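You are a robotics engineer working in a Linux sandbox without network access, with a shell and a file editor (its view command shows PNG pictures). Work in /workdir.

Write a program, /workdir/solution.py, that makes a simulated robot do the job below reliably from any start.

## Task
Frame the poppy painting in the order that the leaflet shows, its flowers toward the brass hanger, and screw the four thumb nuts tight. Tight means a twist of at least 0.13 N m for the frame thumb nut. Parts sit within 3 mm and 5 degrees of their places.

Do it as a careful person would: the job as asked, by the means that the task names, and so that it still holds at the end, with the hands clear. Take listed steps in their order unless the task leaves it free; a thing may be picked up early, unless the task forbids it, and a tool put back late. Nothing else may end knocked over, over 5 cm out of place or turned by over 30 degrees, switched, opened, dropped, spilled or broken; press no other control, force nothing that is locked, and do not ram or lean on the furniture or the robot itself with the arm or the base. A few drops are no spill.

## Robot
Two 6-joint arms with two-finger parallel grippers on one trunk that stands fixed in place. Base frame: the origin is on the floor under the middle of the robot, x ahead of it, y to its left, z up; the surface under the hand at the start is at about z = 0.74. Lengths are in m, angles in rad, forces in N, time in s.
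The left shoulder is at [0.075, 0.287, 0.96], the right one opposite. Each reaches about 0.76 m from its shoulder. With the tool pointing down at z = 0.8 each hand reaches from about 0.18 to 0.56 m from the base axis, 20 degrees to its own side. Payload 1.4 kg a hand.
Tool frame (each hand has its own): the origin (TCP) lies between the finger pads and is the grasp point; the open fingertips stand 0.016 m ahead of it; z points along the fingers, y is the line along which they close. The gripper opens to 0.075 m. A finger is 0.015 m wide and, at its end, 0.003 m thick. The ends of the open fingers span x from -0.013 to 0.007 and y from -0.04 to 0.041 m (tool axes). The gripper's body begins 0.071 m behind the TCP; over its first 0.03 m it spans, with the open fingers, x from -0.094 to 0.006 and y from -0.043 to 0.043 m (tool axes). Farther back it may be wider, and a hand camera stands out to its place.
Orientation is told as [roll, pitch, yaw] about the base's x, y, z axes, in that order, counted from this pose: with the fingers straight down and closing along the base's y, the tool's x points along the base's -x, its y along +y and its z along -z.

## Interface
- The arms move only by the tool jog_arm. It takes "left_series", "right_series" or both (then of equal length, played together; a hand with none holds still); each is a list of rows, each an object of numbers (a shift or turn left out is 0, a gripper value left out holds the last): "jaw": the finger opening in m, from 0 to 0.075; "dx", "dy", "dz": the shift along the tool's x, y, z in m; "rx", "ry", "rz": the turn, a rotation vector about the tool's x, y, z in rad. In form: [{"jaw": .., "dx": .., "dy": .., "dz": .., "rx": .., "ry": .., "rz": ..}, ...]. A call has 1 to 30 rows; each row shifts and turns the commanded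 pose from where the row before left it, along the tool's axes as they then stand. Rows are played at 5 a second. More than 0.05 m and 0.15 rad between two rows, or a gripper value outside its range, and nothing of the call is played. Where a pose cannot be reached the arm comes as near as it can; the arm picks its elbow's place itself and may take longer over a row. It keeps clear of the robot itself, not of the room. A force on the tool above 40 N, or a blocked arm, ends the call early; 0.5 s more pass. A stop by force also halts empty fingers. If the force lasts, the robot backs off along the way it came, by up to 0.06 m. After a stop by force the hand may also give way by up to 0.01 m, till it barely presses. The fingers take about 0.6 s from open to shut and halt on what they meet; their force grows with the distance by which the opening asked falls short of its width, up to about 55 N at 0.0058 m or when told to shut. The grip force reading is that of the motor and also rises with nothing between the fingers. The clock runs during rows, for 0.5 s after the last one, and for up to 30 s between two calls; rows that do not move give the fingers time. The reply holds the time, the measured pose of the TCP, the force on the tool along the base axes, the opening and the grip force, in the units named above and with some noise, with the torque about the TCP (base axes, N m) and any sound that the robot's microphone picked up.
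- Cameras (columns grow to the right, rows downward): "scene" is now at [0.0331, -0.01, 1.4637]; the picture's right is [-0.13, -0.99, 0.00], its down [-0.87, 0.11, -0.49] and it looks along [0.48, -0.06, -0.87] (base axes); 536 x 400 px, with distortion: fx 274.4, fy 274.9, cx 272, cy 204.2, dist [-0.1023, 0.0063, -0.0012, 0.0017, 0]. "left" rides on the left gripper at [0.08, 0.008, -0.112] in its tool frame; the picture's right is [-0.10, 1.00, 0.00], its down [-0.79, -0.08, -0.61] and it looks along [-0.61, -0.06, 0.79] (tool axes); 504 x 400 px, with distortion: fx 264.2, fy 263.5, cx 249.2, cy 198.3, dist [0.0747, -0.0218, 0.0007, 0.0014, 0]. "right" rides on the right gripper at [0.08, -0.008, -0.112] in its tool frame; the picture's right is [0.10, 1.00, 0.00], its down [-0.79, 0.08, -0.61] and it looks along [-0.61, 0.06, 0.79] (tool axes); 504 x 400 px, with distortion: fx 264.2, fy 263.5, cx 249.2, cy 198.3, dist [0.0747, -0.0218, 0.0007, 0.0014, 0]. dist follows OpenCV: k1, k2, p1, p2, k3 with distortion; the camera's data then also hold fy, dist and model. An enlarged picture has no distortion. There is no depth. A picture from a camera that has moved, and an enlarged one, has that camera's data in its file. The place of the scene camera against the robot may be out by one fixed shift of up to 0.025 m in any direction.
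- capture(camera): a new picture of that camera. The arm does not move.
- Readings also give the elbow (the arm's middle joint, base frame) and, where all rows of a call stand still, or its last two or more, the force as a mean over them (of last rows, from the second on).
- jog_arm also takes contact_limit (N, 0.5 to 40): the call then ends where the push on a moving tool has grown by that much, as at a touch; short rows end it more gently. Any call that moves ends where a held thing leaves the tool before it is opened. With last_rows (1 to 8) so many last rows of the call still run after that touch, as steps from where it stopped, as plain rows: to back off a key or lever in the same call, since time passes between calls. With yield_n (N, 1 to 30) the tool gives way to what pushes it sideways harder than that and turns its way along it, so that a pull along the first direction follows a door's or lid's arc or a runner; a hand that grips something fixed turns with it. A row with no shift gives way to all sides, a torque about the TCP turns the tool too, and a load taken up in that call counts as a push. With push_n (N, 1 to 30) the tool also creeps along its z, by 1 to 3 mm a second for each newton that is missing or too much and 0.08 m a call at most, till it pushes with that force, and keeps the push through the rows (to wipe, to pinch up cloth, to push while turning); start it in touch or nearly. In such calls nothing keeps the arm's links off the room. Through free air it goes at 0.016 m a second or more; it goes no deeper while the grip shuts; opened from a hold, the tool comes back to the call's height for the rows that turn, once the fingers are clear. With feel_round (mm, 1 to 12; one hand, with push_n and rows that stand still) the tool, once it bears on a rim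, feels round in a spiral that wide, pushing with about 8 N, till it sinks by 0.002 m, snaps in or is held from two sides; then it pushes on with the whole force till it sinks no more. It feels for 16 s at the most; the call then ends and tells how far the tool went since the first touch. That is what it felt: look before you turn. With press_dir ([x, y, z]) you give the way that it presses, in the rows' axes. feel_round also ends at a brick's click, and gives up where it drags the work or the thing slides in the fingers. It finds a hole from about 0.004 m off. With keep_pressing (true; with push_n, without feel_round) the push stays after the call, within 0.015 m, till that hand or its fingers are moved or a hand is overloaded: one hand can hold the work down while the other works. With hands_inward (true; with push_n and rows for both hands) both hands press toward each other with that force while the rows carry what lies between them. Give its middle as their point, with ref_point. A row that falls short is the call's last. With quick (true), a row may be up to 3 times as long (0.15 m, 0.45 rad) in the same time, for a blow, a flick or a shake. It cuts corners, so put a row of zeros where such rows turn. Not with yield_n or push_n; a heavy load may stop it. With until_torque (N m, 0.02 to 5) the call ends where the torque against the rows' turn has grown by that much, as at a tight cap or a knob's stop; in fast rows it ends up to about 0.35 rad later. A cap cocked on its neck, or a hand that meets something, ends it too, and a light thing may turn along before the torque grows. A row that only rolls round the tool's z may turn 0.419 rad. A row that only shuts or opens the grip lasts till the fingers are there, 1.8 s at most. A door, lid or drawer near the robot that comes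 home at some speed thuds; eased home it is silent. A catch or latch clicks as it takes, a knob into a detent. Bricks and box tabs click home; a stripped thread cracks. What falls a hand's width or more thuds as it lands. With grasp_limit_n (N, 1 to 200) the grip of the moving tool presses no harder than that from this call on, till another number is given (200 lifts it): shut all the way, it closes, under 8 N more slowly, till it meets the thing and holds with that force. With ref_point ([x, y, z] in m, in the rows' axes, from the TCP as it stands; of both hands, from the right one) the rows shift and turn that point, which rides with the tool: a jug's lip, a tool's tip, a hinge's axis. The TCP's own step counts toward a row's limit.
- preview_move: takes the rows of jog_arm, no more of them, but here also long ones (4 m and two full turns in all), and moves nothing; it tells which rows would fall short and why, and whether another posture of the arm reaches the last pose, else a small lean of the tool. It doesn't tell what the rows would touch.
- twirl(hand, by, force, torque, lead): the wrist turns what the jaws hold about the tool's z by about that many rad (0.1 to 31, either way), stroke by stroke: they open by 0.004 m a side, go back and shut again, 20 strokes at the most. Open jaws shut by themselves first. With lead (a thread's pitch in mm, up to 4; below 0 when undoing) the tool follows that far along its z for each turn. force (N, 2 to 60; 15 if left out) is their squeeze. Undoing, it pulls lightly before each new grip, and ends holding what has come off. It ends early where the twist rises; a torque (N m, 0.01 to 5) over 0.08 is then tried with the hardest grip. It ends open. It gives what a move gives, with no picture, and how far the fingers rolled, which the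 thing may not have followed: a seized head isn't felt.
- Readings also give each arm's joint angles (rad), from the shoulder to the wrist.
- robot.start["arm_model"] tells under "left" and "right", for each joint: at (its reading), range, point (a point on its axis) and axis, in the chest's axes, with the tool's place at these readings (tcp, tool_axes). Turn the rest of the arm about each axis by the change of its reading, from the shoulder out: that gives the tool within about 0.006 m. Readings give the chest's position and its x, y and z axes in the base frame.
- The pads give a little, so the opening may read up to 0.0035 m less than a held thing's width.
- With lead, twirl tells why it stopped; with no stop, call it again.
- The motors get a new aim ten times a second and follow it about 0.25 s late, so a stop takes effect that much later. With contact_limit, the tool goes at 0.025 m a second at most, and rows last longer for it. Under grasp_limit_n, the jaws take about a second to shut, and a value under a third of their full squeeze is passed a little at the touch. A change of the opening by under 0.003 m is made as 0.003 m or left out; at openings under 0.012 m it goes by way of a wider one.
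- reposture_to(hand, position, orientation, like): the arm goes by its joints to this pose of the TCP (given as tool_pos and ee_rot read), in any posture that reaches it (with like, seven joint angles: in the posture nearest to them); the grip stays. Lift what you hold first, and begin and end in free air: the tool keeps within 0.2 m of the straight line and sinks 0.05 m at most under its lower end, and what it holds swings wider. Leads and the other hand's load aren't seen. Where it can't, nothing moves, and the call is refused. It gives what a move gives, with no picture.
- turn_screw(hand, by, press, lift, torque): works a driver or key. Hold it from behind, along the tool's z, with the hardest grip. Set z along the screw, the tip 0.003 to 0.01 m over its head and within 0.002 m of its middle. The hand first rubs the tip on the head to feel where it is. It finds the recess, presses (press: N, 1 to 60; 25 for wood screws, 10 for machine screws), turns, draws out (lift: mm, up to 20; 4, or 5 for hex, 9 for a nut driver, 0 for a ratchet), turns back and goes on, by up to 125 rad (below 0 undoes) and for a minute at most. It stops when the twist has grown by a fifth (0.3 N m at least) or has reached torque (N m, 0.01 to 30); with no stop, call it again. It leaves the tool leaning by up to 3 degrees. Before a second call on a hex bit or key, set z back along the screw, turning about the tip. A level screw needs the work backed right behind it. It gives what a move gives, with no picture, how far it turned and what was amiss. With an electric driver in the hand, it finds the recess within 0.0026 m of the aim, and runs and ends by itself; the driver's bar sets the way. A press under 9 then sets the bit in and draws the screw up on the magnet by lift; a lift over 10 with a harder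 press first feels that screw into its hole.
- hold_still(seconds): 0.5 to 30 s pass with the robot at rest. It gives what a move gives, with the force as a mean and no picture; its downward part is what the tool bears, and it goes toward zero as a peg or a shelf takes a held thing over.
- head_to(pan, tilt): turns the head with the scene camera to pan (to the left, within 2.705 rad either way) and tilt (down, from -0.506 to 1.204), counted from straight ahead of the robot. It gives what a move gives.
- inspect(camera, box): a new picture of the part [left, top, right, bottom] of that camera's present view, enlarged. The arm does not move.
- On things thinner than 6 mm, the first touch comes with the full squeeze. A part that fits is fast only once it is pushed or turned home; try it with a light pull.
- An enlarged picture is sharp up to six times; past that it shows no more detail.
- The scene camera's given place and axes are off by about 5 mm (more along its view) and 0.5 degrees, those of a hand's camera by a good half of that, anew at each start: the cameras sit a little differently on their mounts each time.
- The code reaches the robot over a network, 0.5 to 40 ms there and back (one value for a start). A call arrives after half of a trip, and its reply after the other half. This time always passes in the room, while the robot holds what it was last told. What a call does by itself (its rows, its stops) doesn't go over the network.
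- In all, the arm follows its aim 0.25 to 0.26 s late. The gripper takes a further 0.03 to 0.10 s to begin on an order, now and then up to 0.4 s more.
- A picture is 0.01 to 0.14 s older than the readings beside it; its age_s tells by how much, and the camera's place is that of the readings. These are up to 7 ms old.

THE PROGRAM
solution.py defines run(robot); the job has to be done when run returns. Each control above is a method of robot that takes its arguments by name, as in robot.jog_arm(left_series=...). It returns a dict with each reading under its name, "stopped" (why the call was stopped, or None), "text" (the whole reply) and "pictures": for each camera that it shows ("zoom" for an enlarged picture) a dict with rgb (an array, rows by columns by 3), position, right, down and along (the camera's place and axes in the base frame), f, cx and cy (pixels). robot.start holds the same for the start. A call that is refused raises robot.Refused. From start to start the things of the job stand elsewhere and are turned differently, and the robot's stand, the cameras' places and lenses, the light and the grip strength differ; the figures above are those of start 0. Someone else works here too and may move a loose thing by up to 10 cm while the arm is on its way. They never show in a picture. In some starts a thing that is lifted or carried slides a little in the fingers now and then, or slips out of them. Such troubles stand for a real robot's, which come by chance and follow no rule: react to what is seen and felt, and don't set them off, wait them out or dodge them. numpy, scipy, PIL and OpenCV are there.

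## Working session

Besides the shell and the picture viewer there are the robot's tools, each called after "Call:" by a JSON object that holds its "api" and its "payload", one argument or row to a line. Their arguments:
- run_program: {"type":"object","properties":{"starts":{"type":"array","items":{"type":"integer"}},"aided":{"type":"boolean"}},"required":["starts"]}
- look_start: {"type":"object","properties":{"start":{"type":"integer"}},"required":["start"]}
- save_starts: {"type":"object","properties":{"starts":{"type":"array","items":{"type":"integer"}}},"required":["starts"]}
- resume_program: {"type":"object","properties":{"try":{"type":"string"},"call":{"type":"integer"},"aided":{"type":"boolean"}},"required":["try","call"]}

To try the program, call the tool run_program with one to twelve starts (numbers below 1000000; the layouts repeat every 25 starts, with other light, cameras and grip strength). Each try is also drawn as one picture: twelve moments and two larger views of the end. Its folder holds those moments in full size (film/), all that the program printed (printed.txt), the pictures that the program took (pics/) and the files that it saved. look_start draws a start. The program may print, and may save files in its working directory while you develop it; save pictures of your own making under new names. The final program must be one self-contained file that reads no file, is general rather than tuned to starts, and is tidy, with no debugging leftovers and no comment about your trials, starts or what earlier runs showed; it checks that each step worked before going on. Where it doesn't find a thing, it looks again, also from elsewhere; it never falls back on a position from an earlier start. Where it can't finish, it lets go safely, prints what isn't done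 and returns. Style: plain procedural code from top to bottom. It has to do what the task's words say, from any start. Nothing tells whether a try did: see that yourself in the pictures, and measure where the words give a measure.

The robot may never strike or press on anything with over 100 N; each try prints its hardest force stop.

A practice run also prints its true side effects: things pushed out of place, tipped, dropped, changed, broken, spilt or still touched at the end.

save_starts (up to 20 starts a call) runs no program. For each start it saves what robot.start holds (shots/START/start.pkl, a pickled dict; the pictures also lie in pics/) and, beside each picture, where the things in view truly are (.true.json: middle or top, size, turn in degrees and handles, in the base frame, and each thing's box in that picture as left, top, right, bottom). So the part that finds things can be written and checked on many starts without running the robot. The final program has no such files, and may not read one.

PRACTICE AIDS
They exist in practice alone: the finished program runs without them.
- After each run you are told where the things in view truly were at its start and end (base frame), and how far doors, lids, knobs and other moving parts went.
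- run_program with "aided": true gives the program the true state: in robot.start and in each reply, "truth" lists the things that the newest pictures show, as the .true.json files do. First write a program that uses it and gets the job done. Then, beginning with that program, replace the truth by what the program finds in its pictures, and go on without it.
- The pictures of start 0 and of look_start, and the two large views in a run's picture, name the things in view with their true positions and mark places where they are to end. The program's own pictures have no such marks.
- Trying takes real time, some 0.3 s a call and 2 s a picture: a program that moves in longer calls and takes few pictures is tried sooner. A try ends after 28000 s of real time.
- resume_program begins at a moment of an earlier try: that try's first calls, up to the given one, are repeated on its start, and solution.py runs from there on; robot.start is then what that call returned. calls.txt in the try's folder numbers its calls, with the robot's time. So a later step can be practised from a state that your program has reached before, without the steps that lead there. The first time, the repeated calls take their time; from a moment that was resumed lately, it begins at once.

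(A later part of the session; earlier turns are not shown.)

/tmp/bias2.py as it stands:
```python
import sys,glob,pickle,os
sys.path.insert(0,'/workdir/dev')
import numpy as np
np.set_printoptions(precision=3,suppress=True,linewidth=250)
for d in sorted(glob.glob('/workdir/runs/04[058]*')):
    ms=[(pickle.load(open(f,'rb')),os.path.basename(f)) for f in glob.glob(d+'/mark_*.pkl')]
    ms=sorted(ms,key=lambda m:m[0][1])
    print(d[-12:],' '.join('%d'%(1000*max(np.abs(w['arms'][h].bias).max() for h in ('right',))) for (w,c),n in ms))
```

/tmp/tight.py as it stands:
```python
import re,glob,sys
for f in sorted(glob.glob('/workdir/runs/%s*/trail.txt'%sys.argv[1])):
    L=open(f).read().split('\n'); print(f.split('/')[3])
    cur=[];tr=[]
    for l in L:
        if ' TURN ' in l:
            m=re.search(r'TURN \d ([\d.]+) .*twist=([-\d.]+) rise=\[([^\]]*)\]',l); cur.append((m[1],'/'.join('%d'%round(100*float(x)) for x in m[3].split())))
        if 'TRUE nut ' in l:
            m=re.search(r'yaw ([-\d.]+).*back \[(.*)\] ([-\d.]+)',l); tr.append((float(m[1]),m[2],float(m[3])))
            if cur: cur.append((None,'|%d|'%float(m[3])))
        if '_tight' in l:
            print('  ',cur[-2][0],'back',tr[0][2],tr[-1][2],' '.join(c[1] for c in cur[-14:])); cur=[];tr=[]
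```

Call:
{"api": "run_program", "payload": {
  "starts": [158,160,161,162,165,166,167,168,169,170,172,174],
  "aided": true
}}

```text
start 158: the program ran to its end; ended at 1451 s after 996 calls; force stops 0; side effects: none; picture: runs/053_start158/film.png
truly, at the start (base frame, m): frame back middle [0.536, -0.034, 0.763], turned -101.0 degrees; poppy painting middle [0.558, -0.264, 0.755], turned -119.0 degrees; red window mount middle [0.338, 0.097, 0.755], turned -103.0 degrees; cream window mount middle [0.348, -0.295, 0.755], turned -92.0 degrees; gilt slip middle [0.354, -0.113, 0.755], turned -84.0 degrees; acrylic pane middle [0.369, 0.306, 0.755], turned -83.0 degrees; walnut frame middle [0.577, 0.266, 0.746], turned -75.0 degrees; frame thumb nut middle [0.709, -0.306, 0.746], turned -38.0 degrees; frame thumb nut middle [0.441, -0.227, 0.746], turned 138.0 degrees; frame thumb nut middle [0.453, -0.46, 0.746], turned -132.0 degrees; frame thumb nut middle [0.527, -0.45, 0.746], turned -120.0 degrees; sheet rest middle [0.338, 0.097, 0.747], turned -103.0 degrees; red tube middle [0.363, -0.539, 0.748], turned -5.0 degrees; white box right front ear middle [0.328, -0.652, 0.741], turned to -0.0 degrees (shut 90.0, open 0.0); sheet rest middle [0.354, -0.113, 0.747], turned -84.0 degrees; white box inner wall middle [0.433, -0.6, 0.741], turned to -0.0 degrees (shut 90.0, open 0.0)
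truly, at the end (base frame, m): frame back middle [0.517, -0.028, 0.763], turned 0.0 degrees; poppy painting middle [0.517, -0.041, 0.749], turned 0.0 degrees; red window mount middle [0.517, -0.041, 0.752], turned 0.0 degrees; cream window mount middle [0.516, -0.04, 0.755], turned 180.0 degrees; gilt slip middle [0.517, -0.041, 0.758], turned 0.0 degrees; acrylic pane middle [0.517, -0.04, 0.761], turned 0.0 degrees; walnut frame middle [0.517, -0.04, 0.769], turned 0.0 degrees; frame thumb nut middle [0.432, 0.025, 0.782], turned -11.0 degrees; frame thumb nut middle [0.602, -0.106, 0.782], turned -130.0 degrees; frame thumb nut middle [0.432, -0.105, 0.782], turned -111.0 degrees; frame thumb nut middle [0.602, 0.024, 0.782], turned -1.0 degrees; sheet rest middle [0.37, 0.306, 0.747], turned -82.0 degrees; red tube middle [0.363, -0.539, 0.748], turned -5.0 degrees; white box right front ear middle [0.328, -0.652, 0.741], turned to -0.0 degrees (shut 90.0, open 0.0); sheet rest middle [0.348, -0.295, 0.747], turned -92.0 degrees; white box inner wall middle [0.433, -0.6, 0.741], turned to -0.0 degrees (shut 90.0, open 0.0)
truly, parts that move: white box right front ear turns from 90 (shut) to 0 (open) degrees: -0 at the start, -0 to -0 on the way, -0 at the end; white box inner wall turns from 90 (shut) to 0 (open) degrees: -0 at the start, -0 to -0 on the way, -0 at the end; white box wall top turns from 90 (shut) to 0 (open) degrees: -0 at the start, -0 to -0 on the way, -0 at the end; white box front wall turns from 90 (shut) to 0 (open) degrees: -0 at the start, -0 to -0 on the way, -0 at the end
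The painting is framed and the four nuts are tight.

start 160: the program ran to its end; ended at 1746 s after 1138 calls; force stops 0; side effects: none; picture: runs/053_start160/film.png
truly, at the start (base frame, m): frame back middle [0.572, -0.03, 0.763], turned 162.0 degrees; poppy painting middle [0.545, -0.256, 0.755], turned -90.0 degrees; red window mount middle [0.34, 0.059, 0.755], turned -89.0 degrees; cream window mount middle [0.35, -0.312, 0.755], turned -91.0 degrees; gilt slip middle [0.344, -0.11, 0.755], turned -90.0 degrees; acrylic pane middle [0.364, 0.269, 0.755], turned -96.0 degrees; walnut frame middle [0.571, 0.246, 0.746], turned 95.0 degrees; frame thumb nut middle [0.561, -0.399, 0.746], turned 94.0 degrees; frame thumb nut middle [0.458, -0.253, 0.746], turned -176.0 degrees; frame thumb nut middle [0.512, -0.399, 0.746], turned 110.0 degrees; frame thumb nut middle [0.662, -0.184, 0.746], turned -172.0 degrees; red tube middle [0.363, -0.539, 0.748], turned -5.0 degrees; sheet rest middle [0.34, 0.059, 0.747], turned -89.0 degrees; white box right front ear middle [0.328, -0.652, 0.741], turned to -0.0 degrees (shut 90.0, open 0.0); sheet rest middle [0.35, -0.312, 0.747], turned -91.0 degrees; sheet rest middle [0.364, 0.269, 0.747], turned -96.0 degrees
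truly, at the end (base frame, m): frame back middle [0.474, -0.053, 0.763], turned 85.0 degrees; poppy painting middle [0.485, -0.054, 0.749], turned 85.0 degrees; red window mount middle [0.485, -0.054, 0.752], turned 85.0 degrees; cream window mount middle [0.485, -0.054, 0.755], turned -95.0 degrees; gilt slip middle [0.485, -0.054, 0.758], turned 85.0 degrees; acrylic pane middle [0.486, -0.055, 0.761], turned 85.0 degrees; walnut frame middle [0.486, -0.055, 0.769], turned -95.0 degrees; frame thumb nut middle [0.414, -0.133, 0.782], turned 88.0 degrees; frame thumb nut middle [0.428, 0.036, 0.782], turned -68.0 degrees; frame thumb nut middle [0.558, 0.025, 0.782], turned -91.0 degrees; frame thumb nut middle [0.543, -0.145, 0.782], turned 165.0 degrees; sheet rest middle [0.364, 0.268, 0.747], turned -96.0 degrees; red tube middle [0.363, -0.539, 0.748], turned -5.0 degrees; white box right front ear middle [0.328, -0.652, 0.741], turned to -0.0 degrees (shut 90.0, open 0.0); sheet rest middle [0.35, -0.312, 0.747], turned -91.0 degrees; white box inner wall middle [0.433, -0.6, 0.741], turned to -0.0 degrees (shut 90.0, open 0.0)
truly, parts that move: white box right front ear turns from 90 (shut) to 0 (open) degrees: -0 at the start, -0 to -0 on the way, -0 at the end; white box inner wall turns from 90 (shut) to 0 (open) degrees: -0 at the start, -0 to -0 on the way, -0 at the end
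Setback: the cream slipped out of the fingers
Setback: the nut 0 slipped out of the fingers
Setback: the nut 3 slipped out of the fingers
Setback: the nut 2 slipped out of the fingers
The painting is framed and the four nuts are tight.

start 161: the program ran to its end; ended at 1543 s after 1035 calls; force stops 0; side effects: none; picture: runs/053_start161/film.png
truly, at the start (base frame, m): frame back middle [0.591, -0.024, 0.763], turned 172.0 degrees; poppy painting middle [0.59, -0.314, 0.755], turned -96.0 degrees; red window mount middle [0.407, 0.052, 0.755], turned -91.0 degrees; cream window mount middle [0.393, -0.369, 0.755], turned -89.0 degrees; gilt slip middle [0.396, -0.176, 0.755], turned -85.0 degrees; acrylic pane middle [0.412, 0.225, 0.755], turned -89.0 degrees; walnut frame middle [0.591, 0.281, 0.746], turned -76.0 degrees; frame thumb nut middle [0.497, -0.369, 0.746], turned 129.0 degrees; frame thumb nut middle [0.514, -0.444, 0.746], turned -167.0 degrees; frame thumb nut middle [0.574, -0.2, 0.746], turned -55.0 degrees; frame thumb nut middle [0.71, -0.526, 0.746], turned -31.0 degrees; sheet rest middle [0.407, 0.052, 0.747], turned -91.0 degrees; sheet rest middle [0.412, 0.225, 0.747], turned -89.0 degrees; sheet rest middle [0.393, -0.369, 0.747], turned -89.0 degrees; red tube middle [0.413, -0.589, 0.748], turned -5.0 degrees; sheet rest middle [0.396, -0.176, 0.747], turned -85.0 degrees
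truly, at the end (base frame, m): frame back middle [0.439, -0.141, 0.763], turned 49.0 degrees; poppy painting middle [0.448, -0.15, 0.749], turned 49.0 degrees; red window mount middle [0.448, -0.15, 0.752], turned 49.0 degrees; cream window mount middle [0.448, -0.15, 0.755], turned 49.0 degrees; gilt slip middle [0.448, -0.15, 0.758], turned 49.0 degrees; acrylic pane middle [0.448, -0.15, 0.761], turned 49.0 degrees; walnut frame middle [0.449, -0.149, 0.769], turned 49.0 degrees; frame thumb nut middle [0.344, -0.171, 0.782], turned 63.0 degrees; frame thumb nut middle [0.455, -0.042, 0.782], turned 146.0 degrees; frame thumb nut middle [0.553, -0.128, 0.782], turned 59.0 degrees; frame thumb nut middle [0.442, -0.256, 0.782], turned -48.0 degrees; sheet rest middle [0.393, -0.369, 0.747], turned -89.0 degrees; sheet rest middle [0.413, 0.223, 0.747], turned -87.0 degrees; red tube middle [0.413, -0.589, 0.748], turned -5.0 degrees; white box right front ear middle [0.378, -0.702, 0.741], turned to -0.0 degrees (shut 90.0, open 0.0); sheet rest middle [0.304, -0.175, 0.747], turned -85.0 degrees
truly, parts that move: white box right front ear turns from 90 (shut) to 0 (open) degrees: -0 at the start, -0 to -0 on the way, -0 at the end; white box inner wall turns from 90 (shut) to 0 (open) degrees: -0 at the start, -0 to -0 on the way, -0 at the end; white box left front ear turns from 90 (shut) to 0 (open) degrees: -0 at the start, -0 to -0 on the way, -0 at the end; white box wall top turns from 90 (shut) to 0 (open) degrees: -0 at the start, -0 to -0 on the way, -0 at the end
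The painting is framed and the four nuts are tight.

start 162: the program ran to its end; ended at 1593 s after 1055 calls; force stops 0; side effects: none; picture: runs/053_start162/film.png
truly, at the start (base frame, m): frame back middle [0.547, 0.063, 0.763], turned -84.0 degrees; poppy painting middle [0.59, -0.152, 0.755], turned -96.0 degrees; red window mount middle [0.331, 0.164, 0.755], turned -91.0 degrees; cream window mount middle [0.361, -0.202, 0.755], turned -101.0 degrees; gilt slip middle [0.306, -0.01, 0.755], turned -85.0 degrees; acrylic pane middle [0.318, 0.387, 0.755], turned -77.0 degrees; walnut frame middle [0.523, 0.318, 0.746], turned 11.0 degrees; frame thumb nut middle [0.388, -0.345, 0.746], turned 86.0 degrees; frame thumb nut middle [0.545, -0.32, 0.746], turned -18.0 degrees; frame thumb nut middle [0.661, -0.363, 0.746], turned -178.0 degrees; frame thumb nut middle [0.73, -0.252, 0.746], turned -103.0 degrees; sheet rest middle [0.331, 0.164, 0.747], turned -91.0 degrees; red tube middle [0.313, -0.439, 0.748], turned -5.0 degrees; sheet rest middle [0.306, -0.01, 0.747], turned -85.0 degrees; white box right front ear middle [0.278, -0.552, 0.741], turned to -0.0 degrees (shut 90.0, open 0.0); white box inner wall middle [0.383, -0.5, 0.741], turned to -0.0 degrees (shut 90.0, open 0.0)
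truly, at the end (base frame, m): frame back middle [0.441, -0.017, 0.763], turned 77.0 degrees; poppy painting middle [0.453, -0.019, 0.749], turned 77.0 degrees; red window mount middle [0.453, -0.019, 0.752], turned 77.0 degrees; cream window mount middle [0.453, -0.019, 0.755], turned 77.0 degrees; gilt slip middle [0.453, -0.019, 0.758], turned 77.0 degrees; acrylic pane middle [0.453, -0.019, 0.761], turned 76.0 degrees; walnut frame middle [0.453, -0.019, 0.769], turned 76.0 degrees; frame thumb nut middle [0.496, -0.117, 0.782], turned 100.0 degrees; frame thumb nut middle [0.536, 0.048, 0.782], turned 144.0 degrees; frame thumb nut middle [0.409, 0.078, 0.782], turned -142.0 degrees; frame thumb nut middle [0.37, -0.087, 0.782], turned -108.0 degrees; sheet rest middle [0.318, 0.386, 0.747], turned -77.0 degrees; red tube middle [0.313, -0.439, 0.748], turned -5.0 degrees; white box right front ear middle [0.278, -0.552, 0.741], turned to -0.0 degrees (shut 90.0, open 0.0); white box inner wall middle [0.383, -0.5, 0.741], turned to -0.0 degrees (shut 90.0, open 0.0); white box right side middle [0.277, -0.654, 0.741], turned to -0.0 degrees (shut 90.0, open 0.0)
truly, parts that move: white box right front ear turns from 90 (shut) to 0 (open) degrees: -0 at the start, -0 to -0 on the way, -0 at the end; white box inner wall turns from 90 (shut) to 0 (open) degrees: -0 at the start, -0 to -0 on the way, -0 at the end; white box wall top turns from 90 (shut) to 0 (open) degrees: -0 at the start, -0 to -0 on the way, -0 at the end; white box right side turns from 90 (shut) to 0 (open) degrees: -0 at the start, -0 to -0 on the way, -0 at the end; white box left front ear turns from 90 (shut) to 0 (open) degrees: -0 at the start, -0 to -0 on the way, -0 at the end
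Setback: the fingers did not close on the part
The painting is framed and the four nuts are tight.

start 165: the program ran to its end; ended at 1588 s after 1045 calls; force stops 0; side effects: none; picture: runs/053_start165/film.png
truly, at the start (base frame, m): frame back middle [0.598, 0.085, 0.763], turned -163.0 degrees; poppy painting middle [0.607, -0.149, 0.755], turned -95.0 degrees; red window mount middle [0.398, 0.147, 0.755], turned -93.0 degrees; cream window mount middle [0.39, -0.215, 0.755], turned -90.0 degrees; gilt slip middle [0.389, -0.038, 0.755], turned -92.0 degrees; acrylic pane middle [0.397, 0.347, 0.755], turned -96.0 degrees; walnut frame middle [0.585, 0.339, 0.746], turned 168.0 degrees; frame thumb nut middle [0.545, -0.287, 0.746], turned 178.0 degrees; frame thumb nut middle [0.496, -0.266, 0.746], turned -81.0 degrees; frame thumb nut middle [0.479, -0.224, 0.746], turned 160.0 degrees; frame thumb nut middle [0.569, -0.356, 0.746], turned -139.0 degrees; sheet rest middle [0.398, 0.147, 0.747], turned -93.0 degrees; red tube middle [0.413, -0.439, 0.748], turned -5.0 degrees; white box right front ear middle [0.378, -0.552, 0.741], turned to -0.0 degrees (shut 90.0, open 0.0); sheet rest middle [0.389, -0.038, 0.747], turned -92.0 degrees; sheet rest middle [0.397, 0.347, 0.747], turned -96.0 degrees
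truly, at the end (base frame, m): frame back middle [0.564, 0.011, 0.763], turned 176.0 degrees; poppy painting middle [0.566, 0.023, 0.749], turned 175.0 degrees; red window mount middle [0.565, 0.023, 0.752], turned 175.0 degrees; cream window mount middle [0.566, 0.023, 0.755], turned 176.0 degrees; gilt slip middle [0.566, 0.023, 0.758], turned 175.0 degrees; acrylic pane middle [0.565, 0.023, 0.761], turned 175.0 degrees; walnut frame middle [0.565, 0.023, 0.769], turned -5.0 degrees; frame thumb nut middle [0.645, -0.048, 0.782], turned -16.0 degrees; frame thumb nut middle [0.655, 0.081, 0.782], turned 80.0 degrees; frame thumb nut middle [0.485, 0.095, 0.782], turned 72.0 degrees; frame thumb nut middle [0.475, -0.035, 0.782], turned -122.0 degrees; sheet rest middle [0.396, 0.344, 0.747], turned -95.0 degrees; white box right front ear middle [0.378, -0.552, 0.741], turned to -0.0 degrees (shut 90.0, open 0.0); red tube middle [0.413, -0.439, 0.748], turned -5.0 degrees; white box right side middle [0.377, -0.654, 0.741], turned to -0.0 degrees (shut 90.0, open 0.0); sheet rest middle [0.398, 0.147, 0.747], turned -93.0 degrees
truly, parts that move: white box right front ear turns from 90 (shut) to 0 (open) degrees: -0 at the start, -0 to -0 on the way, -0 at the end; white box inner wall turns from 90 (shut) to 0 (open) degrees: -0 at the start, -0 to -0 on the way, -0 at the end; white box right side turns from 90 (shut) to 0 (open) degrees: -0 at the start, -0 to -0 on the way, -0 at the end; white box wall top turns from 90 (shut) to 0 (open) degrees: -0 at the start, -0 to -0 on the way, -0 at the end; white box left front ear turns from 90 (shut) to 0 (open) degrees: -0 at the start, -0 to -0 on the way, -0 at the end
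Setback: the red slipped out of the fingers
The painting is framed and the four nuts are tight.

start 166: the program ran to its end; ended at 1487 s after 980 calls; force stops 0; side effects: none; picture: runs/053_start166/film.png
truly, at the start (base frame, m): frame back middle [0.508, -0.016, 0.763], turned -18.0 degrees; poppy painting middle [0.509, -0.302, 0.755], turned -97.0 degrees; red window mount middle [0.273, -0.003, 0.755], turned -90.0 degrees; cream window mount middle [0.295, -0.373, 0.755], turned -83.0 degrees; gilt slip middle [0.313, -0.182, 0.755], turned -86.0 degrees; acrylic pane middle [0.296, 0.239, 0.755], turned -84.0 degrees; walnut frame middle [0.57, 0.279, 0.746], turned 28.0 degrees; frame thumb nut middle [0.415, -0.424, 0.746], turned -48.0 degrees; frame thumb nut middle [0.413, -0.311, 0.746], turned 157.0 degrees; frame thumb nut middle [0.471, -0.515, 0.746], turned 107.0 degrees; frame thumb nut middle [0.448, -0.471, 0.746], turned 119.0 degrees; sheet rest middle [0.273, -0.003, 0.747], turned -90.0 degrees; sheet rest middle [0.313, -0.182, 0.747], turned -86.0 degrees; sheet rest middle [0.295, -0.373, 0.747], turned -83.0 degrees; sheet rest middle [0.296, 0.239, 0.747], turned -84.0 degrees; sheet rest middle [0.509, -0.302, 0.747], turned -97.0 degrees
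truly, at the end (base frame, m): frame back middle [0.451, -0.067, 0.763], turned 168.0 degrees; poppy painting middle [0.453, -0.055, 0.749], turned 168.0 degrees; red window mount middle [0.453, -0.055, 0.752], turned 168.0 degrees; cream window mount middle [0.452, -0.055, 0.755], turned -12.0 degrees; gilt slip middle [0.454, -0.056, 0.758], turned 168.0 degrees; acrylic pane middle [0.453, -0.056, 0.761], turned 168.0 degrees; walnut frame middle [0.453, -0.055, 0.769], turned 168.0 degrees; frame thumb nut middle [0.55, -0.009, 0.782], turned -108.0 degrees; frame thumb nut middle [0.383, 0.026, 0.782], turned 59.0 degrees; frame thumb nut middle [0.523, -0.136, 0.782], turned 125.0 degrees; frame thumb nut middle [0.357, -0.101, 0.782], turned 146.0 degrees; sheet rest middle [0.296, 0.238, 0.747], turned -84.0 degrees; sheet rest middle [0.295, -0.373, 0.747], turned -83.0 degrees; red tube middle [0.313, -0.589, 0.748], turned -5.0 degrees; white box right front ear middle [0.278, -0.702, 0.741], turned to -0.0 degrees (shut 90.0, open 0.0); white box inner wall middle [0.383, -0.65, 0.741], turned to -0.0 degrees (shut 90.0, open 0.0)
truly, parts that move: white box inner wall turns from 90 (shut) to 0 (open) degrees: -0 at the start, -0 to -0 on the way, -0 at the end; white box right front ear turns from 90 (shut) to 0 (open) degrees: -0 at the start, -0 to -0 on the way, -0 at the end; white box wall top turns from 90 (shut) to 0 (open) degrees: -0 at the start, -0 to -0 on the way, -0 at the end; white box left front ear turns from 90 (shut) to 0 (open) degrees: -0 at the start, -0 to -0 on the way, -0 at the end
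The painting is framed and the four nuts are tight.

start 167: the program ran to its end; ended at 1581 s after 1052 calls; force stops 0; side effects: none; picture: runs/053_start167/film.png
truly, at the start (base frame, m): frame back middle [0.51, 0.115, 0.763], turned -72.0 degrees; poppy painting middle [0.483, -0.145, 0.755], turned -90.0 degrees; red window mount middle [0.303, 0.182, 0.755], turned -97.0 degrees; cream window mount middle [0.274, -0.238, 0.755], turned -93.0 degrees; gilt slip middle [0.321, 0.003, 0.755], turned -92.0 degrees; acrylic pane middle [0.286, 0.382, 0.755], turned -88.0 degrees; walnut frame middle [0.516, 0.401, 0.746], turned -110.0 degrees; frame thumb nut middle [0.576, -0.042, 0.746], turned -79.0 degrees; frame thumb nut middle [0.274, -0.12, 0.746], turned 72.0 degrees; frame thumb nut middle [0.407, -0.347, 0.746], turned -94.0 degrees; frame thumb nut middle [0.656, -0.277, 0.746], turned 68.0 degrees; sheet rest middle [0.303, 0.182, 0.747], turned -97.0 degrees; sheet rest middle [0.321, 0.003, 0.747], turned -92.0 degrees; sheet rest middle [0.274, -0.238, 0.747], turned -93.0 degrees; sheet rest middle [0.483, -0.145, 0.747], turned -90.0 degrees; sheet rest middle [0.286, 0.382, 0.747], turned -88.0 degrees
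truly, at the end (base frame, m): frame back middle [0.481, 0.069, 0.763], turned 31.0 degrees; poppy painting middle [0.487, 0.059, 0.749], turned 31.0 degrees; red window mount middle [0.487, 0.059, 0.752], turned 31.0 degrees; cream window mount middle [0.488, 0.059, 0.755], turned 31.0 degrees; gilt slip middle [0.488, 0.059, 0.758], turned 31.0 degrees; acrylic pane middle [0.487, 0.06, 0.761], turned 31.0 degrees; walnut frame middle [0.486, 0.059, 0.769], turned 31.0 degrees; frame thumb nut middle [0.381, 0.071, 0.782], turned -88.0 degrees; frame thumb nut middle [0.593, 0.047, 0.782], turned 172.0 degrees; frame thumb nut middle [0.527, 0.159, 0.782], turned 52.0 degrees; frame thumb nut middle [0.447, -0.04, 0.782], turned 78.0 degrees; sheet rest middle [0.286, 0.38, 0.747], turned -87.0 degrees; white box right front ear middle [0.278, -0.552, 0.741], turned to -0.0 degrees (shut 90.0, open 0.0); red tube middle [0.313, -0.439, 0.748], turned -5.0 degrees; sheet rest middle [0.303, 0.182, 0.747], turned -97.0 degrees; white box right side middle [0.277, -0.654, 0.741], turned to -0.0 degrees (shut 90.0, open 0.0)
truly, parts that move: white box inner wall turns from 90 (shut) to 0 (open) degrees: -0 at the start, -0 to -0 on the way, -0 at the end; white box wall top turns from 90 (shut) to 0 (open) degrees: -0 at the start, -0 to -0 on the way, -0 at the end; white box right front ear turns from 90 (shut) to 0 (open) degrees: -0 at the start, -0 to -0 on the way, -0 at the end; white box right side turns from 90 (shut) to 0 (open) degrees: -0 at the start, -0 to -0 on the way, -0 at the end; white box left front ear turns from 90 (shut) to 0 (open) degrees: -0 at the start, -0 to -0 on the way, -0 at the end
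The painting is framed and the four nuts are tight.

start 168: the program ran to its end; ended at 1546 s after 1028 calls; force stops 0; side effects: none; picture: runs/053_start168/film.png
truly, at the start (base frame, m): frame back middle [0.477, -0.042, 0.763], turned -93.0 degrees; poppy painting middle [0.528, -0.288, 0.755], turned -88.0 degrees; red window mount middle [0.278, 0.059, 0.755], turned -91.0 degrees; cream window mount middle [0.29, -0.339, 0.755], turned -97.0 degrees; gilt slip middle [0.288, -0.138, 0.755], turned -86.0 degrees; acrylic pane middle [0.301, 0.283, 0.755], turned -116.0 degrees; walnut frame middle [0.517, 0.286, 0.746], turned 107.0 degrees; frame thumb nut middle [0.428, -0.178, 0.746], turned 156.0 degrees; frame thumb nut middle [0.491, -0.437, 0.746], turned -48.0 degrees; frame thumb nut middle [0.618, -0.262, 0.746], turned 107.0 degrees; frame thumb nut middle [0.552, -0.435, 0.746], turned -82.0 degrees; sheet rest middle [0.278, 0.059, 0.747], turned -91.0 degrees; sheet rest middle [0.288, -0.138, 0.747], turned -86.0 degrees; sheet rest middle [0.29, -0.339, 0.747], turned -97.0 degrees; sheet rest middle [0.528, -0.288, 0.747], turned -88.0 degrees; sheet rest middle [0.301, 0.283, 0.747], turned -116.0 degrees
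truly, at the end (base frame, m): frame back middle [0.434, -0.06, 0.763], turned 70.0 degrees; poppy painting middle [0.445, -0.064, 0.749], turned 70.0 degrees; red window mount middle [0.445, -0.064, 0.752], turned -110.0 degrees; cream window mount middle [0.445, -0.063, 0.755], turned -110.0 degrees; gilt slip middle [0.445, -0.063, 0.758], turned -110.0 degrees; acrylic pane middle [0.445, -0.063, 0.761], turned -110.0 degrees; walnut frame middle [0.445, -0.064, 0.769], turned -110.0 degrees; frame thumb nut middle [0.477, -0.166, 0.782], turned -80.0 degrees; frame thumb nut middle [0.536, -0.007, 0.782], turned 89.0 degrees; frame thumb nut middle [0.414, 0.039, 0.782], turned 133.0 degrees; frame thumb nut middle [0.355, -0.121, 0.782], turned -61.0 degrees; sheet rest middle [0.3, 0.279, 0.747], turned -115.0 degrees; red tube middle [0.313, -0.539, 0.748], turned -5.0 degrees; sheet rest middle [0.29, -0.339, 0.747], turned -97.0 degrees; white box right front ear middle [0.278, -0.652, 0.741], turned to -0.0 degrees (shut 90.0, open 0.0); white box inner wall middle [0.383, -0.6, 0.741], turned to -0.0 degrees (shut 90.0, open 0.0)
truly, parts that move: white box inner wall turns from 90 (shut) to 0 (open) degrees: -0 at the start, -0 to -0 on the way, -0 at the end; white box wall top turns from 90 (shut) to 0 (open) degrees: -0 at the start, -0 to -0 on the way, -0 at the end; white box right front ear turns from 90 (shut) to 0 (open) degrees: -0 at the start, -0 to -0 on the way, -0 at the end; white box left front ear turns from 90 (shut) to 0 (open) degrees: -0 at the start, -0 to -0 on the way, -0 at the end
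Setback: the cream slipped out of the fingers
The painting is framed and the four nuts are tight.

start 169: the program ran to its end; ended at 1652 s after 1064 calls; force stops 0; side effects: none; picture: runs/053_start169/film.png
truly, at the start (base frame, m): frame back middle [0.544, 0.076, 0.763], turned 112.0 degrees; poppy painting middle [0.551, -0.175, 0.755], turned -58.0 degrees; red window mount middle [0.323, 0.187, 0.755], turned -90.0 degrees; cream window mount middle [0.387, -0.214, 0.755], turned -95.0 degrees; gilt slip middle [0.34, -0.031, 0.755], turned -90.0 degrees; acrylic pane middle [0.345, 0.36, 0.755], turned -90.0 degrees; walnut frame middle [0.569, 0.382, 0.746], turned 67.0 degrees; frame thumb nut middle [0.282, -0.223, 0.746], turned 32.0 degrees; frame thumb nut middle [0.767, -0.293, 0.746], turned -76.0 degrees; frame thumb nut middle [0.574, -0.349, 0.746], turned 27.0 degrees; frame thumb nut middle [0.42, -0.356, 0.746], turned -97.0 degrees; sheet rest middle [0.323, 0.187, 0.747], turned -90.0 degrees; red tube middle [0.363, -0.439, 0.748], turned -5.0 degrees; white box right front ear middle [0.328, -0.551, 0.741], turned to -0.0 degrees (shut 90.0, open 0.0); sheet rest middle [0.345, 0.36, 0.747], turned -90.0 degrees; white box inner wall middle [0.433, -0.5, 0.741], turned to -0.0 degrees (shut 90.0, open 0.0)
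truly, at the end (base frame, m): frame back middle [0.527, -0.012, 0.763], turned -131.0 degrees; poppy painting middle [0.519, -0.004, 0.749], turned -131.0 degrees; red window mount middle [0.518, -0.004, 0.752], turned -131.0 degrees; cream window mount middle [0.518, -0.005, 0.755], turned -131.0 degrees; gilt slip middle [0.518, -0.004, 0.758], turned -131.0 degrees; acrylic pane middle [0.519, -0.004, 0.761], turned 49.0 degrees; walnut frame middle [0.518, -0.005, 0.769], turned -131.0 degrees; frame thumb nut middle [0.623, 0.018, 0.782], turned -154.0 degrees; frame thumb nut middle [0.413, -0.026, 0.782], turned -45.0 degrees; frame thumb nut middle [0.524, 0.103, 0.782], turned -125.0 degrees; frame thumb nut middle [0.512, -0.111, 0.782], turned -82.0 degrees; sheet rest middle [0.345, 0.358, 0.747], turned -91.0 degrees; white box right front ear middle [0.328, -0.551, 0.741], turned to -0.0 degrees (shut 90.0, open 0.0); red tube middle [0.363, -0.439, 0.748], turned -5.0 degrees; sheet rest middle [0.323, 0.187, 0.747], turned -90.0 degrees; white box right side middle [0.328, -0.653, 0.741], turned to -0.0 degrees (shut 90.0, open 0.0)
truly, parts that move: white box right front ear turns from 90 (shut) to 0 (open) degrees: -0 at the start, -0 to -0 on the way, -0 at the end; white box inner wall turns from 90 (shut) to 0 (open) degrees: -0 at the start, -0 to -0 on the way, -0 at the end; white box wall top turns from 90 (shut) to 0 (open) degrees: -0 at the start, -0 to -0 on the way, -0 at the end; white box right side turns from 90 (shut) to 0 (open) degrees: -0 at the start, -0 to -0 on the way, -0 at the end; white box left front ear turns from 90 (shut) to 0 (open) degrees: -0 at the start, -0 to -0 on the way, -0 at the end
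Setback: the nut 3 slipped out of the fingers
The painting is framed and the four nuts are tight.

start 170: the program ran to its end; ended at 1499 s after 995 calls; force stops 0; side effects: none; picture: runs/053_start170/film.png
truly, at the start (base frame, m): frame back middle [0.517, 0.093, 0.763], turned -92.0 degrees; poppy painting middle [0.594, -0.108, 0.755], turned -99.0 degrees; red window mount middle [0.328, 0.163, 0.755], turned -89.0 degrees; cream window mount middle [0.341, -0.207, 0.755], turned -96.0 degrees; gilt slip middle [0.339, -0.02, 0.755], turned -92.0 degrees; acrylic pane middle [0.438, 0.34, 0.755], turned -83.0 degrees; walnut frame middle [0.666, 0.378, 0.746], turned -131.0 degrees; frame thumb nut middle [0.456, -0.105, 0.746], turned 3.0 degrees; frame thumb nut middle [0.536, -0.245, 0.746], turned 107.0 degrees; frame thumb nut middle [0.527, -0.329, 0.746], turned 127.0 degrees; frame thumb nut middle [0.601, -0.289, 0.746], turned -20.0 degrees; red tube middle [0.363, -0.439, 0.748], turned -5.0 degrees; white box right front ear middle [0.328, -0.552, 0.741], turned to -0.0 degrees (shut 90.0, open 0.0); white box inner wall middle [0.433, -0.5, 0.741], turned to -0.0 degrees (shut 90.0, open 0.0); white box wall top middle [0.433, -0.526, 0.741], turned to -0.0 degrees (shut 90.0, open 0.0); white box front wall middle [0.433, -0.553, 0.741], turned to -0.0 degrees (shut 90.0, open 0.0)
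truly, at the end (base frame, m): frame back middle [0.485, 0.036, 0.763], turned 143.0 degrees; poppy painting middle [0.492, 0.046, 0.749], turned 143.0 degrees; red window mount middle [0.492, 0.046, 0.752], turned 143.0 degrees; cream window mount middle [0.492, 0.045, 0.755], turned 143.0 degrees; gilt slip middle [0.492, 0.046, 0.758], turned 143.0 degrees; acrylic pane middle [0.492, 0.046, 0.761], turned 143.0 degrees; walnut frame middle [0.492, 0.046, 0.769], turned 143.0 degrees; frame thumb nut middle [0.463, 0.149, 0.782], turned -152.0 degrees; frame thumb nut middle [0.599, 0.047, 0.782], turned -140.0 degrees; frame thumb nut middle [0.522, -0.057, 0.782], turned -102.0 degrees; frame thumb nut middle [0.385, 0.045, 0.782], turned 6.0 degrees; white box right front ear middle [0.328, -0.552, 0.741], turned to -0.0 degrees (shut 90.0, open 0.0); red tube middle [0.363, -0.439, 0.748], turned -5.0 degrees; sheet rest middle [0.328, 0.163, 0.747], turned -89.0 degrees; white box right side middle [0.327, -0.654, 0.741], turned to -0.0 degrees (shut 90.0, open 0.0); sheet rest middle [0.434, 0.34, 0.747], turned -83.0 degrees
truly, parts that move: white box right front ear turns from 90 (shut) to 0 (open) degrees: -0 at the start, -0 to -0 on the way, -0 at the end; white box inner wall turns from 90 (shut) to 0 (open) degrees: -0 at the start, -0 to -0 on the way, -0 at the end; white box wall top turns from 90 (shut) to 0 (open) degrees: -0 at the start, -0 to -0 on the way, -0 at the end; white box front wall turns from 90 (shut) to 0 (open) degrees: -0 at the start, -0 to -0 on the way, -0 at the end; white box right side turns from 90 (shut) to 0 (open) degrees: -0 at the start, -0 to -0 on the way, -0 at the end; white box left front ear turns from 90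 (shut) to 0 (open) degrees: -0 at the start, -0 to -0 on the way, -0 at the end
The painting is framed and the four nuts are tight.

start 172: the program ran to its end; ended at 1376 s after 916 calls; force stops 0; side effects: none; picture: runs/053_start172/film.png
truly, at the start (base frame, m): frame back middle [0.479, -0.051, 0.763], turned -98.0 degrees; poppy painting middle [0.553, -0.298, 0.755], turned -110.0 degrees; red window mount middle [0.284, 0.003, 0.755], turned -89.0 degrees; cream window mount middle [0.294, -0.356, 0.755], turned -101.0 degrees; gilt slip middle [0.281, -0.166, 0.755], turned -87.0 degrees; acrylic pane middle [0.273, 0.224, 0.755], turned -90.0 degrees; walnut frame middle [0.508, 0.231, 0.746], turned -57.0 degrees; frame thumb nut middle [0.41, -0.447, 0.746], turned 165.0 degrees; frame thumb nut middle [0.42, -0.499, 0.746], turned -39.0 degrees; frame thumb nut middle [0.476, -0.505, 0.746], turned 53.0 degrees; frame thumb nut middle [0.436, -0.227, 0.746], turned 172.0 degrees; sheet rest middle [0.284, 0.003, 0.747], turned -89.0 degrees; sheet rest middle [0.281, -0.166, 0.747], turned -87.0 degrees; sheet rest middle [0.294, -0.356, 0.747], turned -101.0 degrees; sheet rest middle [0.553, -0.298, 0.747], turned -110.0 degrees; sheet rest middle [0.273, 0.224, 0.747], turned -90.0 degrees
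truly, at the end (base frame, m): frame back middle [0.462, -0.095, 0.763], turned -56.0 degrees; poppy painting middle [0.453, -0.101, 0.749], turned -56.0 degrees; red window mount middle [0.453, -0.102, 0.752], turned -56.0 degrees; cream window mount middle [0.453, -0.102, 0.755], turned 124.0 degrees; gilt slip middle [0.453, -0.102, 0.758], turned -56.0 degrees; acrylic pane middle [0.452, -0.101, 0.761], turned -56.0 degrees; walnut frame middle [0.453, -0.102, 0.769], turned -56.0 degrees; frame thumb nut middle [0.351, -0.068, 0.782], turned -97.0 degrees; frame thumb nut middle [0.446, -0.209, 0.782], turned 43.0 degrees; frame thumb nut middle [0.459, 0.005, 0.782], turned 91.0 degrees; frame thumb nut middle [0.554, -0.136, 0.782], turned -163.0 degrees; sheet rest middle [0.273, 0.222, 0.747], turned -91.0 degrees; sheet rest middle [0.294, -0.356, 0.747], turned -101.0 degrees; red tube middle [0.313, -0.589, 0.748], turned -5.0 degrees; white box right front ear middle [0.278, -0.702, 0.741], turned to -0.0 degrees (shut 90.0, open 0.0); white box inner wall middle [0.383, -0.65, 0.741], turned to -0.0 degrees (shut 90.0, open 0.0)
truly, parts that move: white box right side turns from 90 (shut) to 0 (open) degrees: -0 at the start, -0 to -0 on the way, -0 at the end; white box right front ear turns from 90 (shut) to 0 (open) degrees: -0 at the start, -0 to -0 on the way, -0 at the end; white box inner wall turns from 90 (shut) to 0 (open) degrees: -0 at the start, -0 to -0 on the way, -0 at the end; white box wall top turns from 90 (shut) to 0 (open) degrees: -0 at the start, -0 to -0 on the way, -0 at the end; white box left front ear turns from 90 (shut) to 0 (open) degrees: -0 at the start, -0 to -0 on the way, -0 at the end
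Setback: the gilt slipped out of the fingers
The painting is framed and the four nuts are tight.

start 174: the program ran to its end; ended at 1428 s after 962 calls; force stops 0; side effects: none; picture: runs/053_start174/film.png
truly, at the start (base frame, m): frame back middle [0.494, -0.022, 0.763], turned -89.0 degrees; poppy painting middle [0.518, -0.281, 0.755], turned -91.0 degrees; red window mount middle [0.325, 0.062, 0.755], turned -88.0 degrees; cream window mount middle [0.33, -0.32, 0.755], turned -94.0 degrees; gilt slip middle [0.303, -0.121, 0.755], turned -76.0 degrees; acrylic pane middle [0.278, 0.232, 0.755], turned -88.0 degrees; walnut frame middle [0.537, 0.26, 0.746], turned -59.0 degrees; frame thumb nut middle [0.57, -0.169, 0.746], turned 73.0 degrees; frame thumb nut middle [0.525, -0.398, 0.746], turned 31.0 degrees; frame thumb nut middle [0.633, -0.003, 0.746], turned -169.0 degrees; frame thumb nut middle [0.441, -0.397, 0.746], turned -45.0 degrees; red tube middle [0.313, -0.539, 0.748], turned -5.0 degrees; sheet rest middle [0.278, 0.232, 0.747], turned -88.0 degrees; white box right front ear middle [0.278, -0.652, 0.741], turned to -0.0 degrees (shut 90.0, open 0.0); white box inner wall middle [0.383, -0.6, 0.741], turned to -0.0 degrees (shut 90.0, open 0.0); sheet rest middle [0.33, -0.32, 0.747], turned -94.0 degrees
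truly, at the end (base frame, m): frame back middle [0.484, -0.062, 0.763], turned -34.0 degrees; poppy painting middle [0.477, -0.072, 0.749], turned -34.0 degrees; red window mount middle [0.478, -0.072, 0.752], turned -34.0 degrees; cream window mount middle [0.478, -0.072, 0.755], turned 146.0 degrees; gilt slip middle [0.476, -0.072, 0.758], turned -34.0 degrees; acrylic pane middle [0.477, -0.072, 0.761], turned -34.0 degrees; walnut frame middle [0.478, -0.072, 0.769], turned -34.0 degrees; frame thumb nut middle [0.511, -0.174, 0.782], turned 120.0 degrees; frame thumb nut middle [0.584, -0.066, 0.782], turned 94.0 degrees; frame thumb nut middle [0.443, 0.029, 0.782], turned 160.0 degrees; frame thumb nut middle [0.37, -0.079, 0.782], turned 48.0 degrees; red tube middle [0.313, -0.539, 0.748], turned -5.0 degrees; sheet rest middle [0.278, 0.231, 0.747], turned -87.0 degrees; sheet rest middle [0.33, -0.32, 0.747], turned -94.0 degrees; white box right front ear middle [0.278, -0.652, 0.741], turned to -0.0 degrees (shut 90.0, open 0.0); white box inner wall middle [0.383, -0.6, 0.741], turned to -0.0 degrees (shut 90.0, open 0.0)
truly, parts that move: white box right front ear turns from 90 (shut) to 0 (open) degrees: -0 at the start, -0 to -0 on the way, -0 at the end; white box inner wall turns from 90 (shut) to 0 (open) degrees: -0 at the start, -0 to -0 on the way, -0 at the end
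The painting is framed and the four nuts are tight.
```

```bash
cd /workdir/runs && python3 /tmp/tight.py 053; python3 /tmp/bias2.py >/dev/null; grep -h "spot gilt\|refit gilt rest" 053_start161/trail.txt | cut -c1-140 | head; grep -c "could not be renewed" 053_*/printed.txt | grep -v ":0"; grep -h "stopped\|SOUND" 053_*/trail.txt | sed 's/^\[[^]]*\]//' | cut -c1-150 | sed 's/row [0-9]*//g' | sort | uniq -c | sort -rn | head -20
```

```text
053_start158
   6.21 back -102.0 -115.0 4 3 -4 -6 2 7 11 16 |-108| 4 25/17/14 21/22/21 28/21/19 |-115|
   6.20 back -115.0 -116.0 -3 4 -2 6 2 0 -1 -3 4 7 14 24/14/17 29/26/23 |-116|
   6.24 back 1.0 -7.0 8 -2 2 5 1 8 9 |1| 27/10/14 2 10 19/16/19 33/22/17 |-7|
   6.30 back -7.0 0.0 0 -2 3 -1 -2 0 -5 -1 -6 2 |-1| 24/15/11 27/23/19 |0|
053_start160
   6.42 back -95.0 -96.0 |-95| 2 -4 1 8 8 11 -8 6 24/15/16 22/20/14 26/21/16 29/22/23 |-96|
   6.19 back 86.0 85.0 3 -3 0 -6 5 -3 2 -6 -5 |85| 8 10 26/23/20 |85|
   6.26 back 85.0 86.0 5 0 0 -1 0 -3 |86| 6 13 10 -20 18/15/16 38/25/23 |86|
   6.38 back 86.0 85.0 0 -1 -1 -2 2 -2 -1 -3 8 15 |85| 7 24/23/21 |85|
053_start161
   6.34 back -100.0 -120.0 1 5 14 |-102| -16 12 16 19/11/8 5 25/15/12 21/18/16 23/16/10 31/25/19 |-120|
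   6.16 back 120.0 114.0 7 1 4 3 1 2 -3 1 4 19/12/10 |115| 15 34/21/19 |114|
   6.39 back 114.0 53.0 8 |117| 23/14/14 -23 18/15/12 18/15/13 23/13/12 18/17/11 7 19/19/16 23/16/17 20/20/21 27/21/23 |53|
   6.24 back 53.0 49.0 0 -5 1 -3 1 -5 6 |49| -1 7 4 21/22/18 38/29/24 |49|
053_start162
   6.46 back -84.0 -96.0 0 2 -1 1 -2 1 3 |-96| -2 9 17/9/13 17/14/18 24/26/26 |-96|
   6.24 back 80.0 78.0 3 -3 -1 -4 0 -3 2 |79| 2 8 5 17/14/16 28/25/21 |78|
   6.24 back 78.0 76.0 5 -1 1 1 -1 6 3 |78| 0 4 16 18/20/13 29/19/19 |76|
   6.15 back 76.0 77.0 |77| 1 1 0 -2 -2 2 1 5 -9 9 15 35/23/19 |77|
053_start165
   6.21 back -89.0 -89.0 -2 3 -1 1 -4 1 14 10 |-89| -5 12 19/17/16 22/23/26 |-89|
   6.16 back 14.0 14.0 3 3 2 0 -1 0 0 0 9 9 |14| 20/17/15 26/24/18 |14|
   6.63 back 14.0 15.0 -2 -1 -1 1 -1 -1 2 3 1 4 14 26/17/19 33/24/20 |15|
   6.14 back 175.0 176.0 -8 5 3 2 -2 2 0 -2 -1 9 25/20/19 |175| 26/21/22 |176|
053_start166
   6.21 back -91.0 -91.0 1 -6 -3 -2 -3 1 -2 0 |-91| 3 19/9/8 21/16/18 32/27/27 |-91|
   6.66 back -91.0 -88.0 1 0 0 5 1 3 -1 -1 -3 -2 23/12/11 31/13/15 25/24/19 |-88|
   6.26 back 169.0 171.0 1 -4 -2 -1 3 5 |171| 3 2 15 16 26/17/16 39/20/23 |171|
   6.42 back 171.0 168.0 |169| -5 4 -1 2 2 2 0 1 4 7 28/18/20 29/27/28 |168|
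053_start167
   6.47 back -101.0 -102.0 -3 4 0 -5 3 -3 6 -1 3 5 13 25/22/18 38/28/32 |-102|
   6.29 back -102.0 -103.0 0 1 4 -1 1 2 -4 -1 2 |-104| 6 14 26/22/24 |-103|
   6.24 back 29.0 32.0 -1 -1 3 -4 2 -4 -2 |32| 3 6 20/14/14 23/19/16 35/29/27 |32|
   6.21 back 32.0 31.0 3 2 8 -1 5 -4 1 -5 |31| 3 4 15 26/23/23 |31|
053_start168
   6.26 back -52.0 -50.0 1 -5 -3 -2 0 1 |-50| 13 14 7 3 24/20/16 34/25/23 |-50|
   6.24 back -50.0 -51.0 3 0 -1 3 -5 3 1 |-51| 21/11/11 8 22/9/10 19/23/19 43/29/30 |-51|
   6.24 back 66.0 66.0 -10 -3 -2 2 4 4 5 |66| 11 4 23/14/19 25/24/17 37/34/30 |66|
   6.40 back 66.0 70.0 -4 -2 1 -3 -1 -4 1 0 14 |70| 11 23/20/23 42/27/27 |70|
053_start169
   6.21 back 22.0 24.0 -4 4 2 -1 -3 0 -2 -4 |24| 3 6 17 36/25/23 |24|
   6.21 back 23.0 21.0 3 1 -2 -5 -2 -1 3 12 |21| 14 -8 19/16/19 35/31/25 |21|
   6.16 back -131.0 -134.0 1 2 4 -1 -4 -1 4 3 17/10/8 7 |-133| 25/22/15 38/28/27 |-134|
   6.44 back -134.0 -131.0 -3 1 4 0 -2 -1 1 4 9 19/18/20 10 9 29/20/23 |-131|
053_start170
   6.31 back -92.0 -106.0 -5 -4 11 4 |-92| 9 -5 10 16 14 23/16/18 19/16/11 33/27/20 |-106|
   6.24 back 32.0 31.0 -3 -1 -4 -3 -1 1 2 |31| 11 19/18/18 10 10 31/29/23 |31|
   6.19 back 31.0 37.0 1 0 -1 -4 -2 0 -5 1 1 |36| 20/7/12 21/21/21 34/31/31 |37|
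   6.21 back 138.0 143.0 7 -1 -2 1 0 -2 -4 0 |143| 3 8 16 31/24/22 |143|
053_start172
   6.21 back -99.0 -100.0 2 2 -4 0 4 1 0 7 |-100| 15 -2 25/17/15 38/24/27 |-100|
   6.14 back -100.0 -98.0 -2 1 -2 -6 -1 1 -4 2 6 16 9 |-98| 26/23/21 |-98|
   6.11 back -98.0 -98.0 4 1 2 -5 3 1 2 -1 4 2 6 5 28/21/19 |-98|
   6.19 back -55.0 -56.0 0 -3 3 -4 1 -1 3 13 14 |-56| 6 1 27/24/21 |-56|
053_start174
   6.24 back -89.0 -90.0 -1 -1 6 -2 7 -1 -1 |-90| 3 4 18/13/15 26/15/17 40/34/28 |-90|
   6.24 back -90.0 -88.0 4 -1 2 5 0 0 0 |-88| 0 0 13 26/20/17 47/34/33 |-88|
   6.20 back -88.0 -91.0 1 3 4 -5 2 0 -5 0 2 -1 14 11 35/21/22 |-91|
   6.39 back -33.0 -34.0 0 |-34| 0 -5 -1 7 6 5 1 7 22/14/15 23/17/18 24/24/23 |-34|
[12 8s 35r] spot gilt [ 400. -172.] 96.00000000000001 score=0.739
[64 112s 232r] spot gilt [ 392. -168.] 96.00000000000001 score=0.7112
[303 559s 845r] refit gilt rest [ 0.61  0.06 -0.    0.    0.    3.23] share=0.5948 count=69 pic=226
[477 785s 1189r] refit gilt rest [-0.37 -0.07 -0.    0.    0.   -2.27] share=0.5776 count=67 pic=266
[500 831s 1270r] refit gilt rest [ 0.22  0.1  -0.    0.    0.    3.17] share=0.5948 count=69 pic=280
[664 1051s 1577r] refit gilt rest [ 0.15 -0.11 -0.    0.    0.   -2.72] share=0.5517 count=64 pic=319
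[855 1295s 1962r] refit gilt rest [  2.84   6.47  -0.    -0.    -0.   -19.37] share=0.2857 count=12 pic=361
[884 1333s 1997r] refit gilt rest [  3.66   6.82   0.    -0.    -0.   -13.08] share=0.2619 count=11 pic=372
      8  stopped right why=stopped in  (right hand): the held thing left the tool; the commanded pose is now the measured one
      1  stopped right why=["right hand out of reach, approached as far as the arm can:  (: the arm can't take that pose from this posture; short by
      1  stopped left why=stopped in  (left hand): the held thing left the tool; the commanded pose is now the measured one
```

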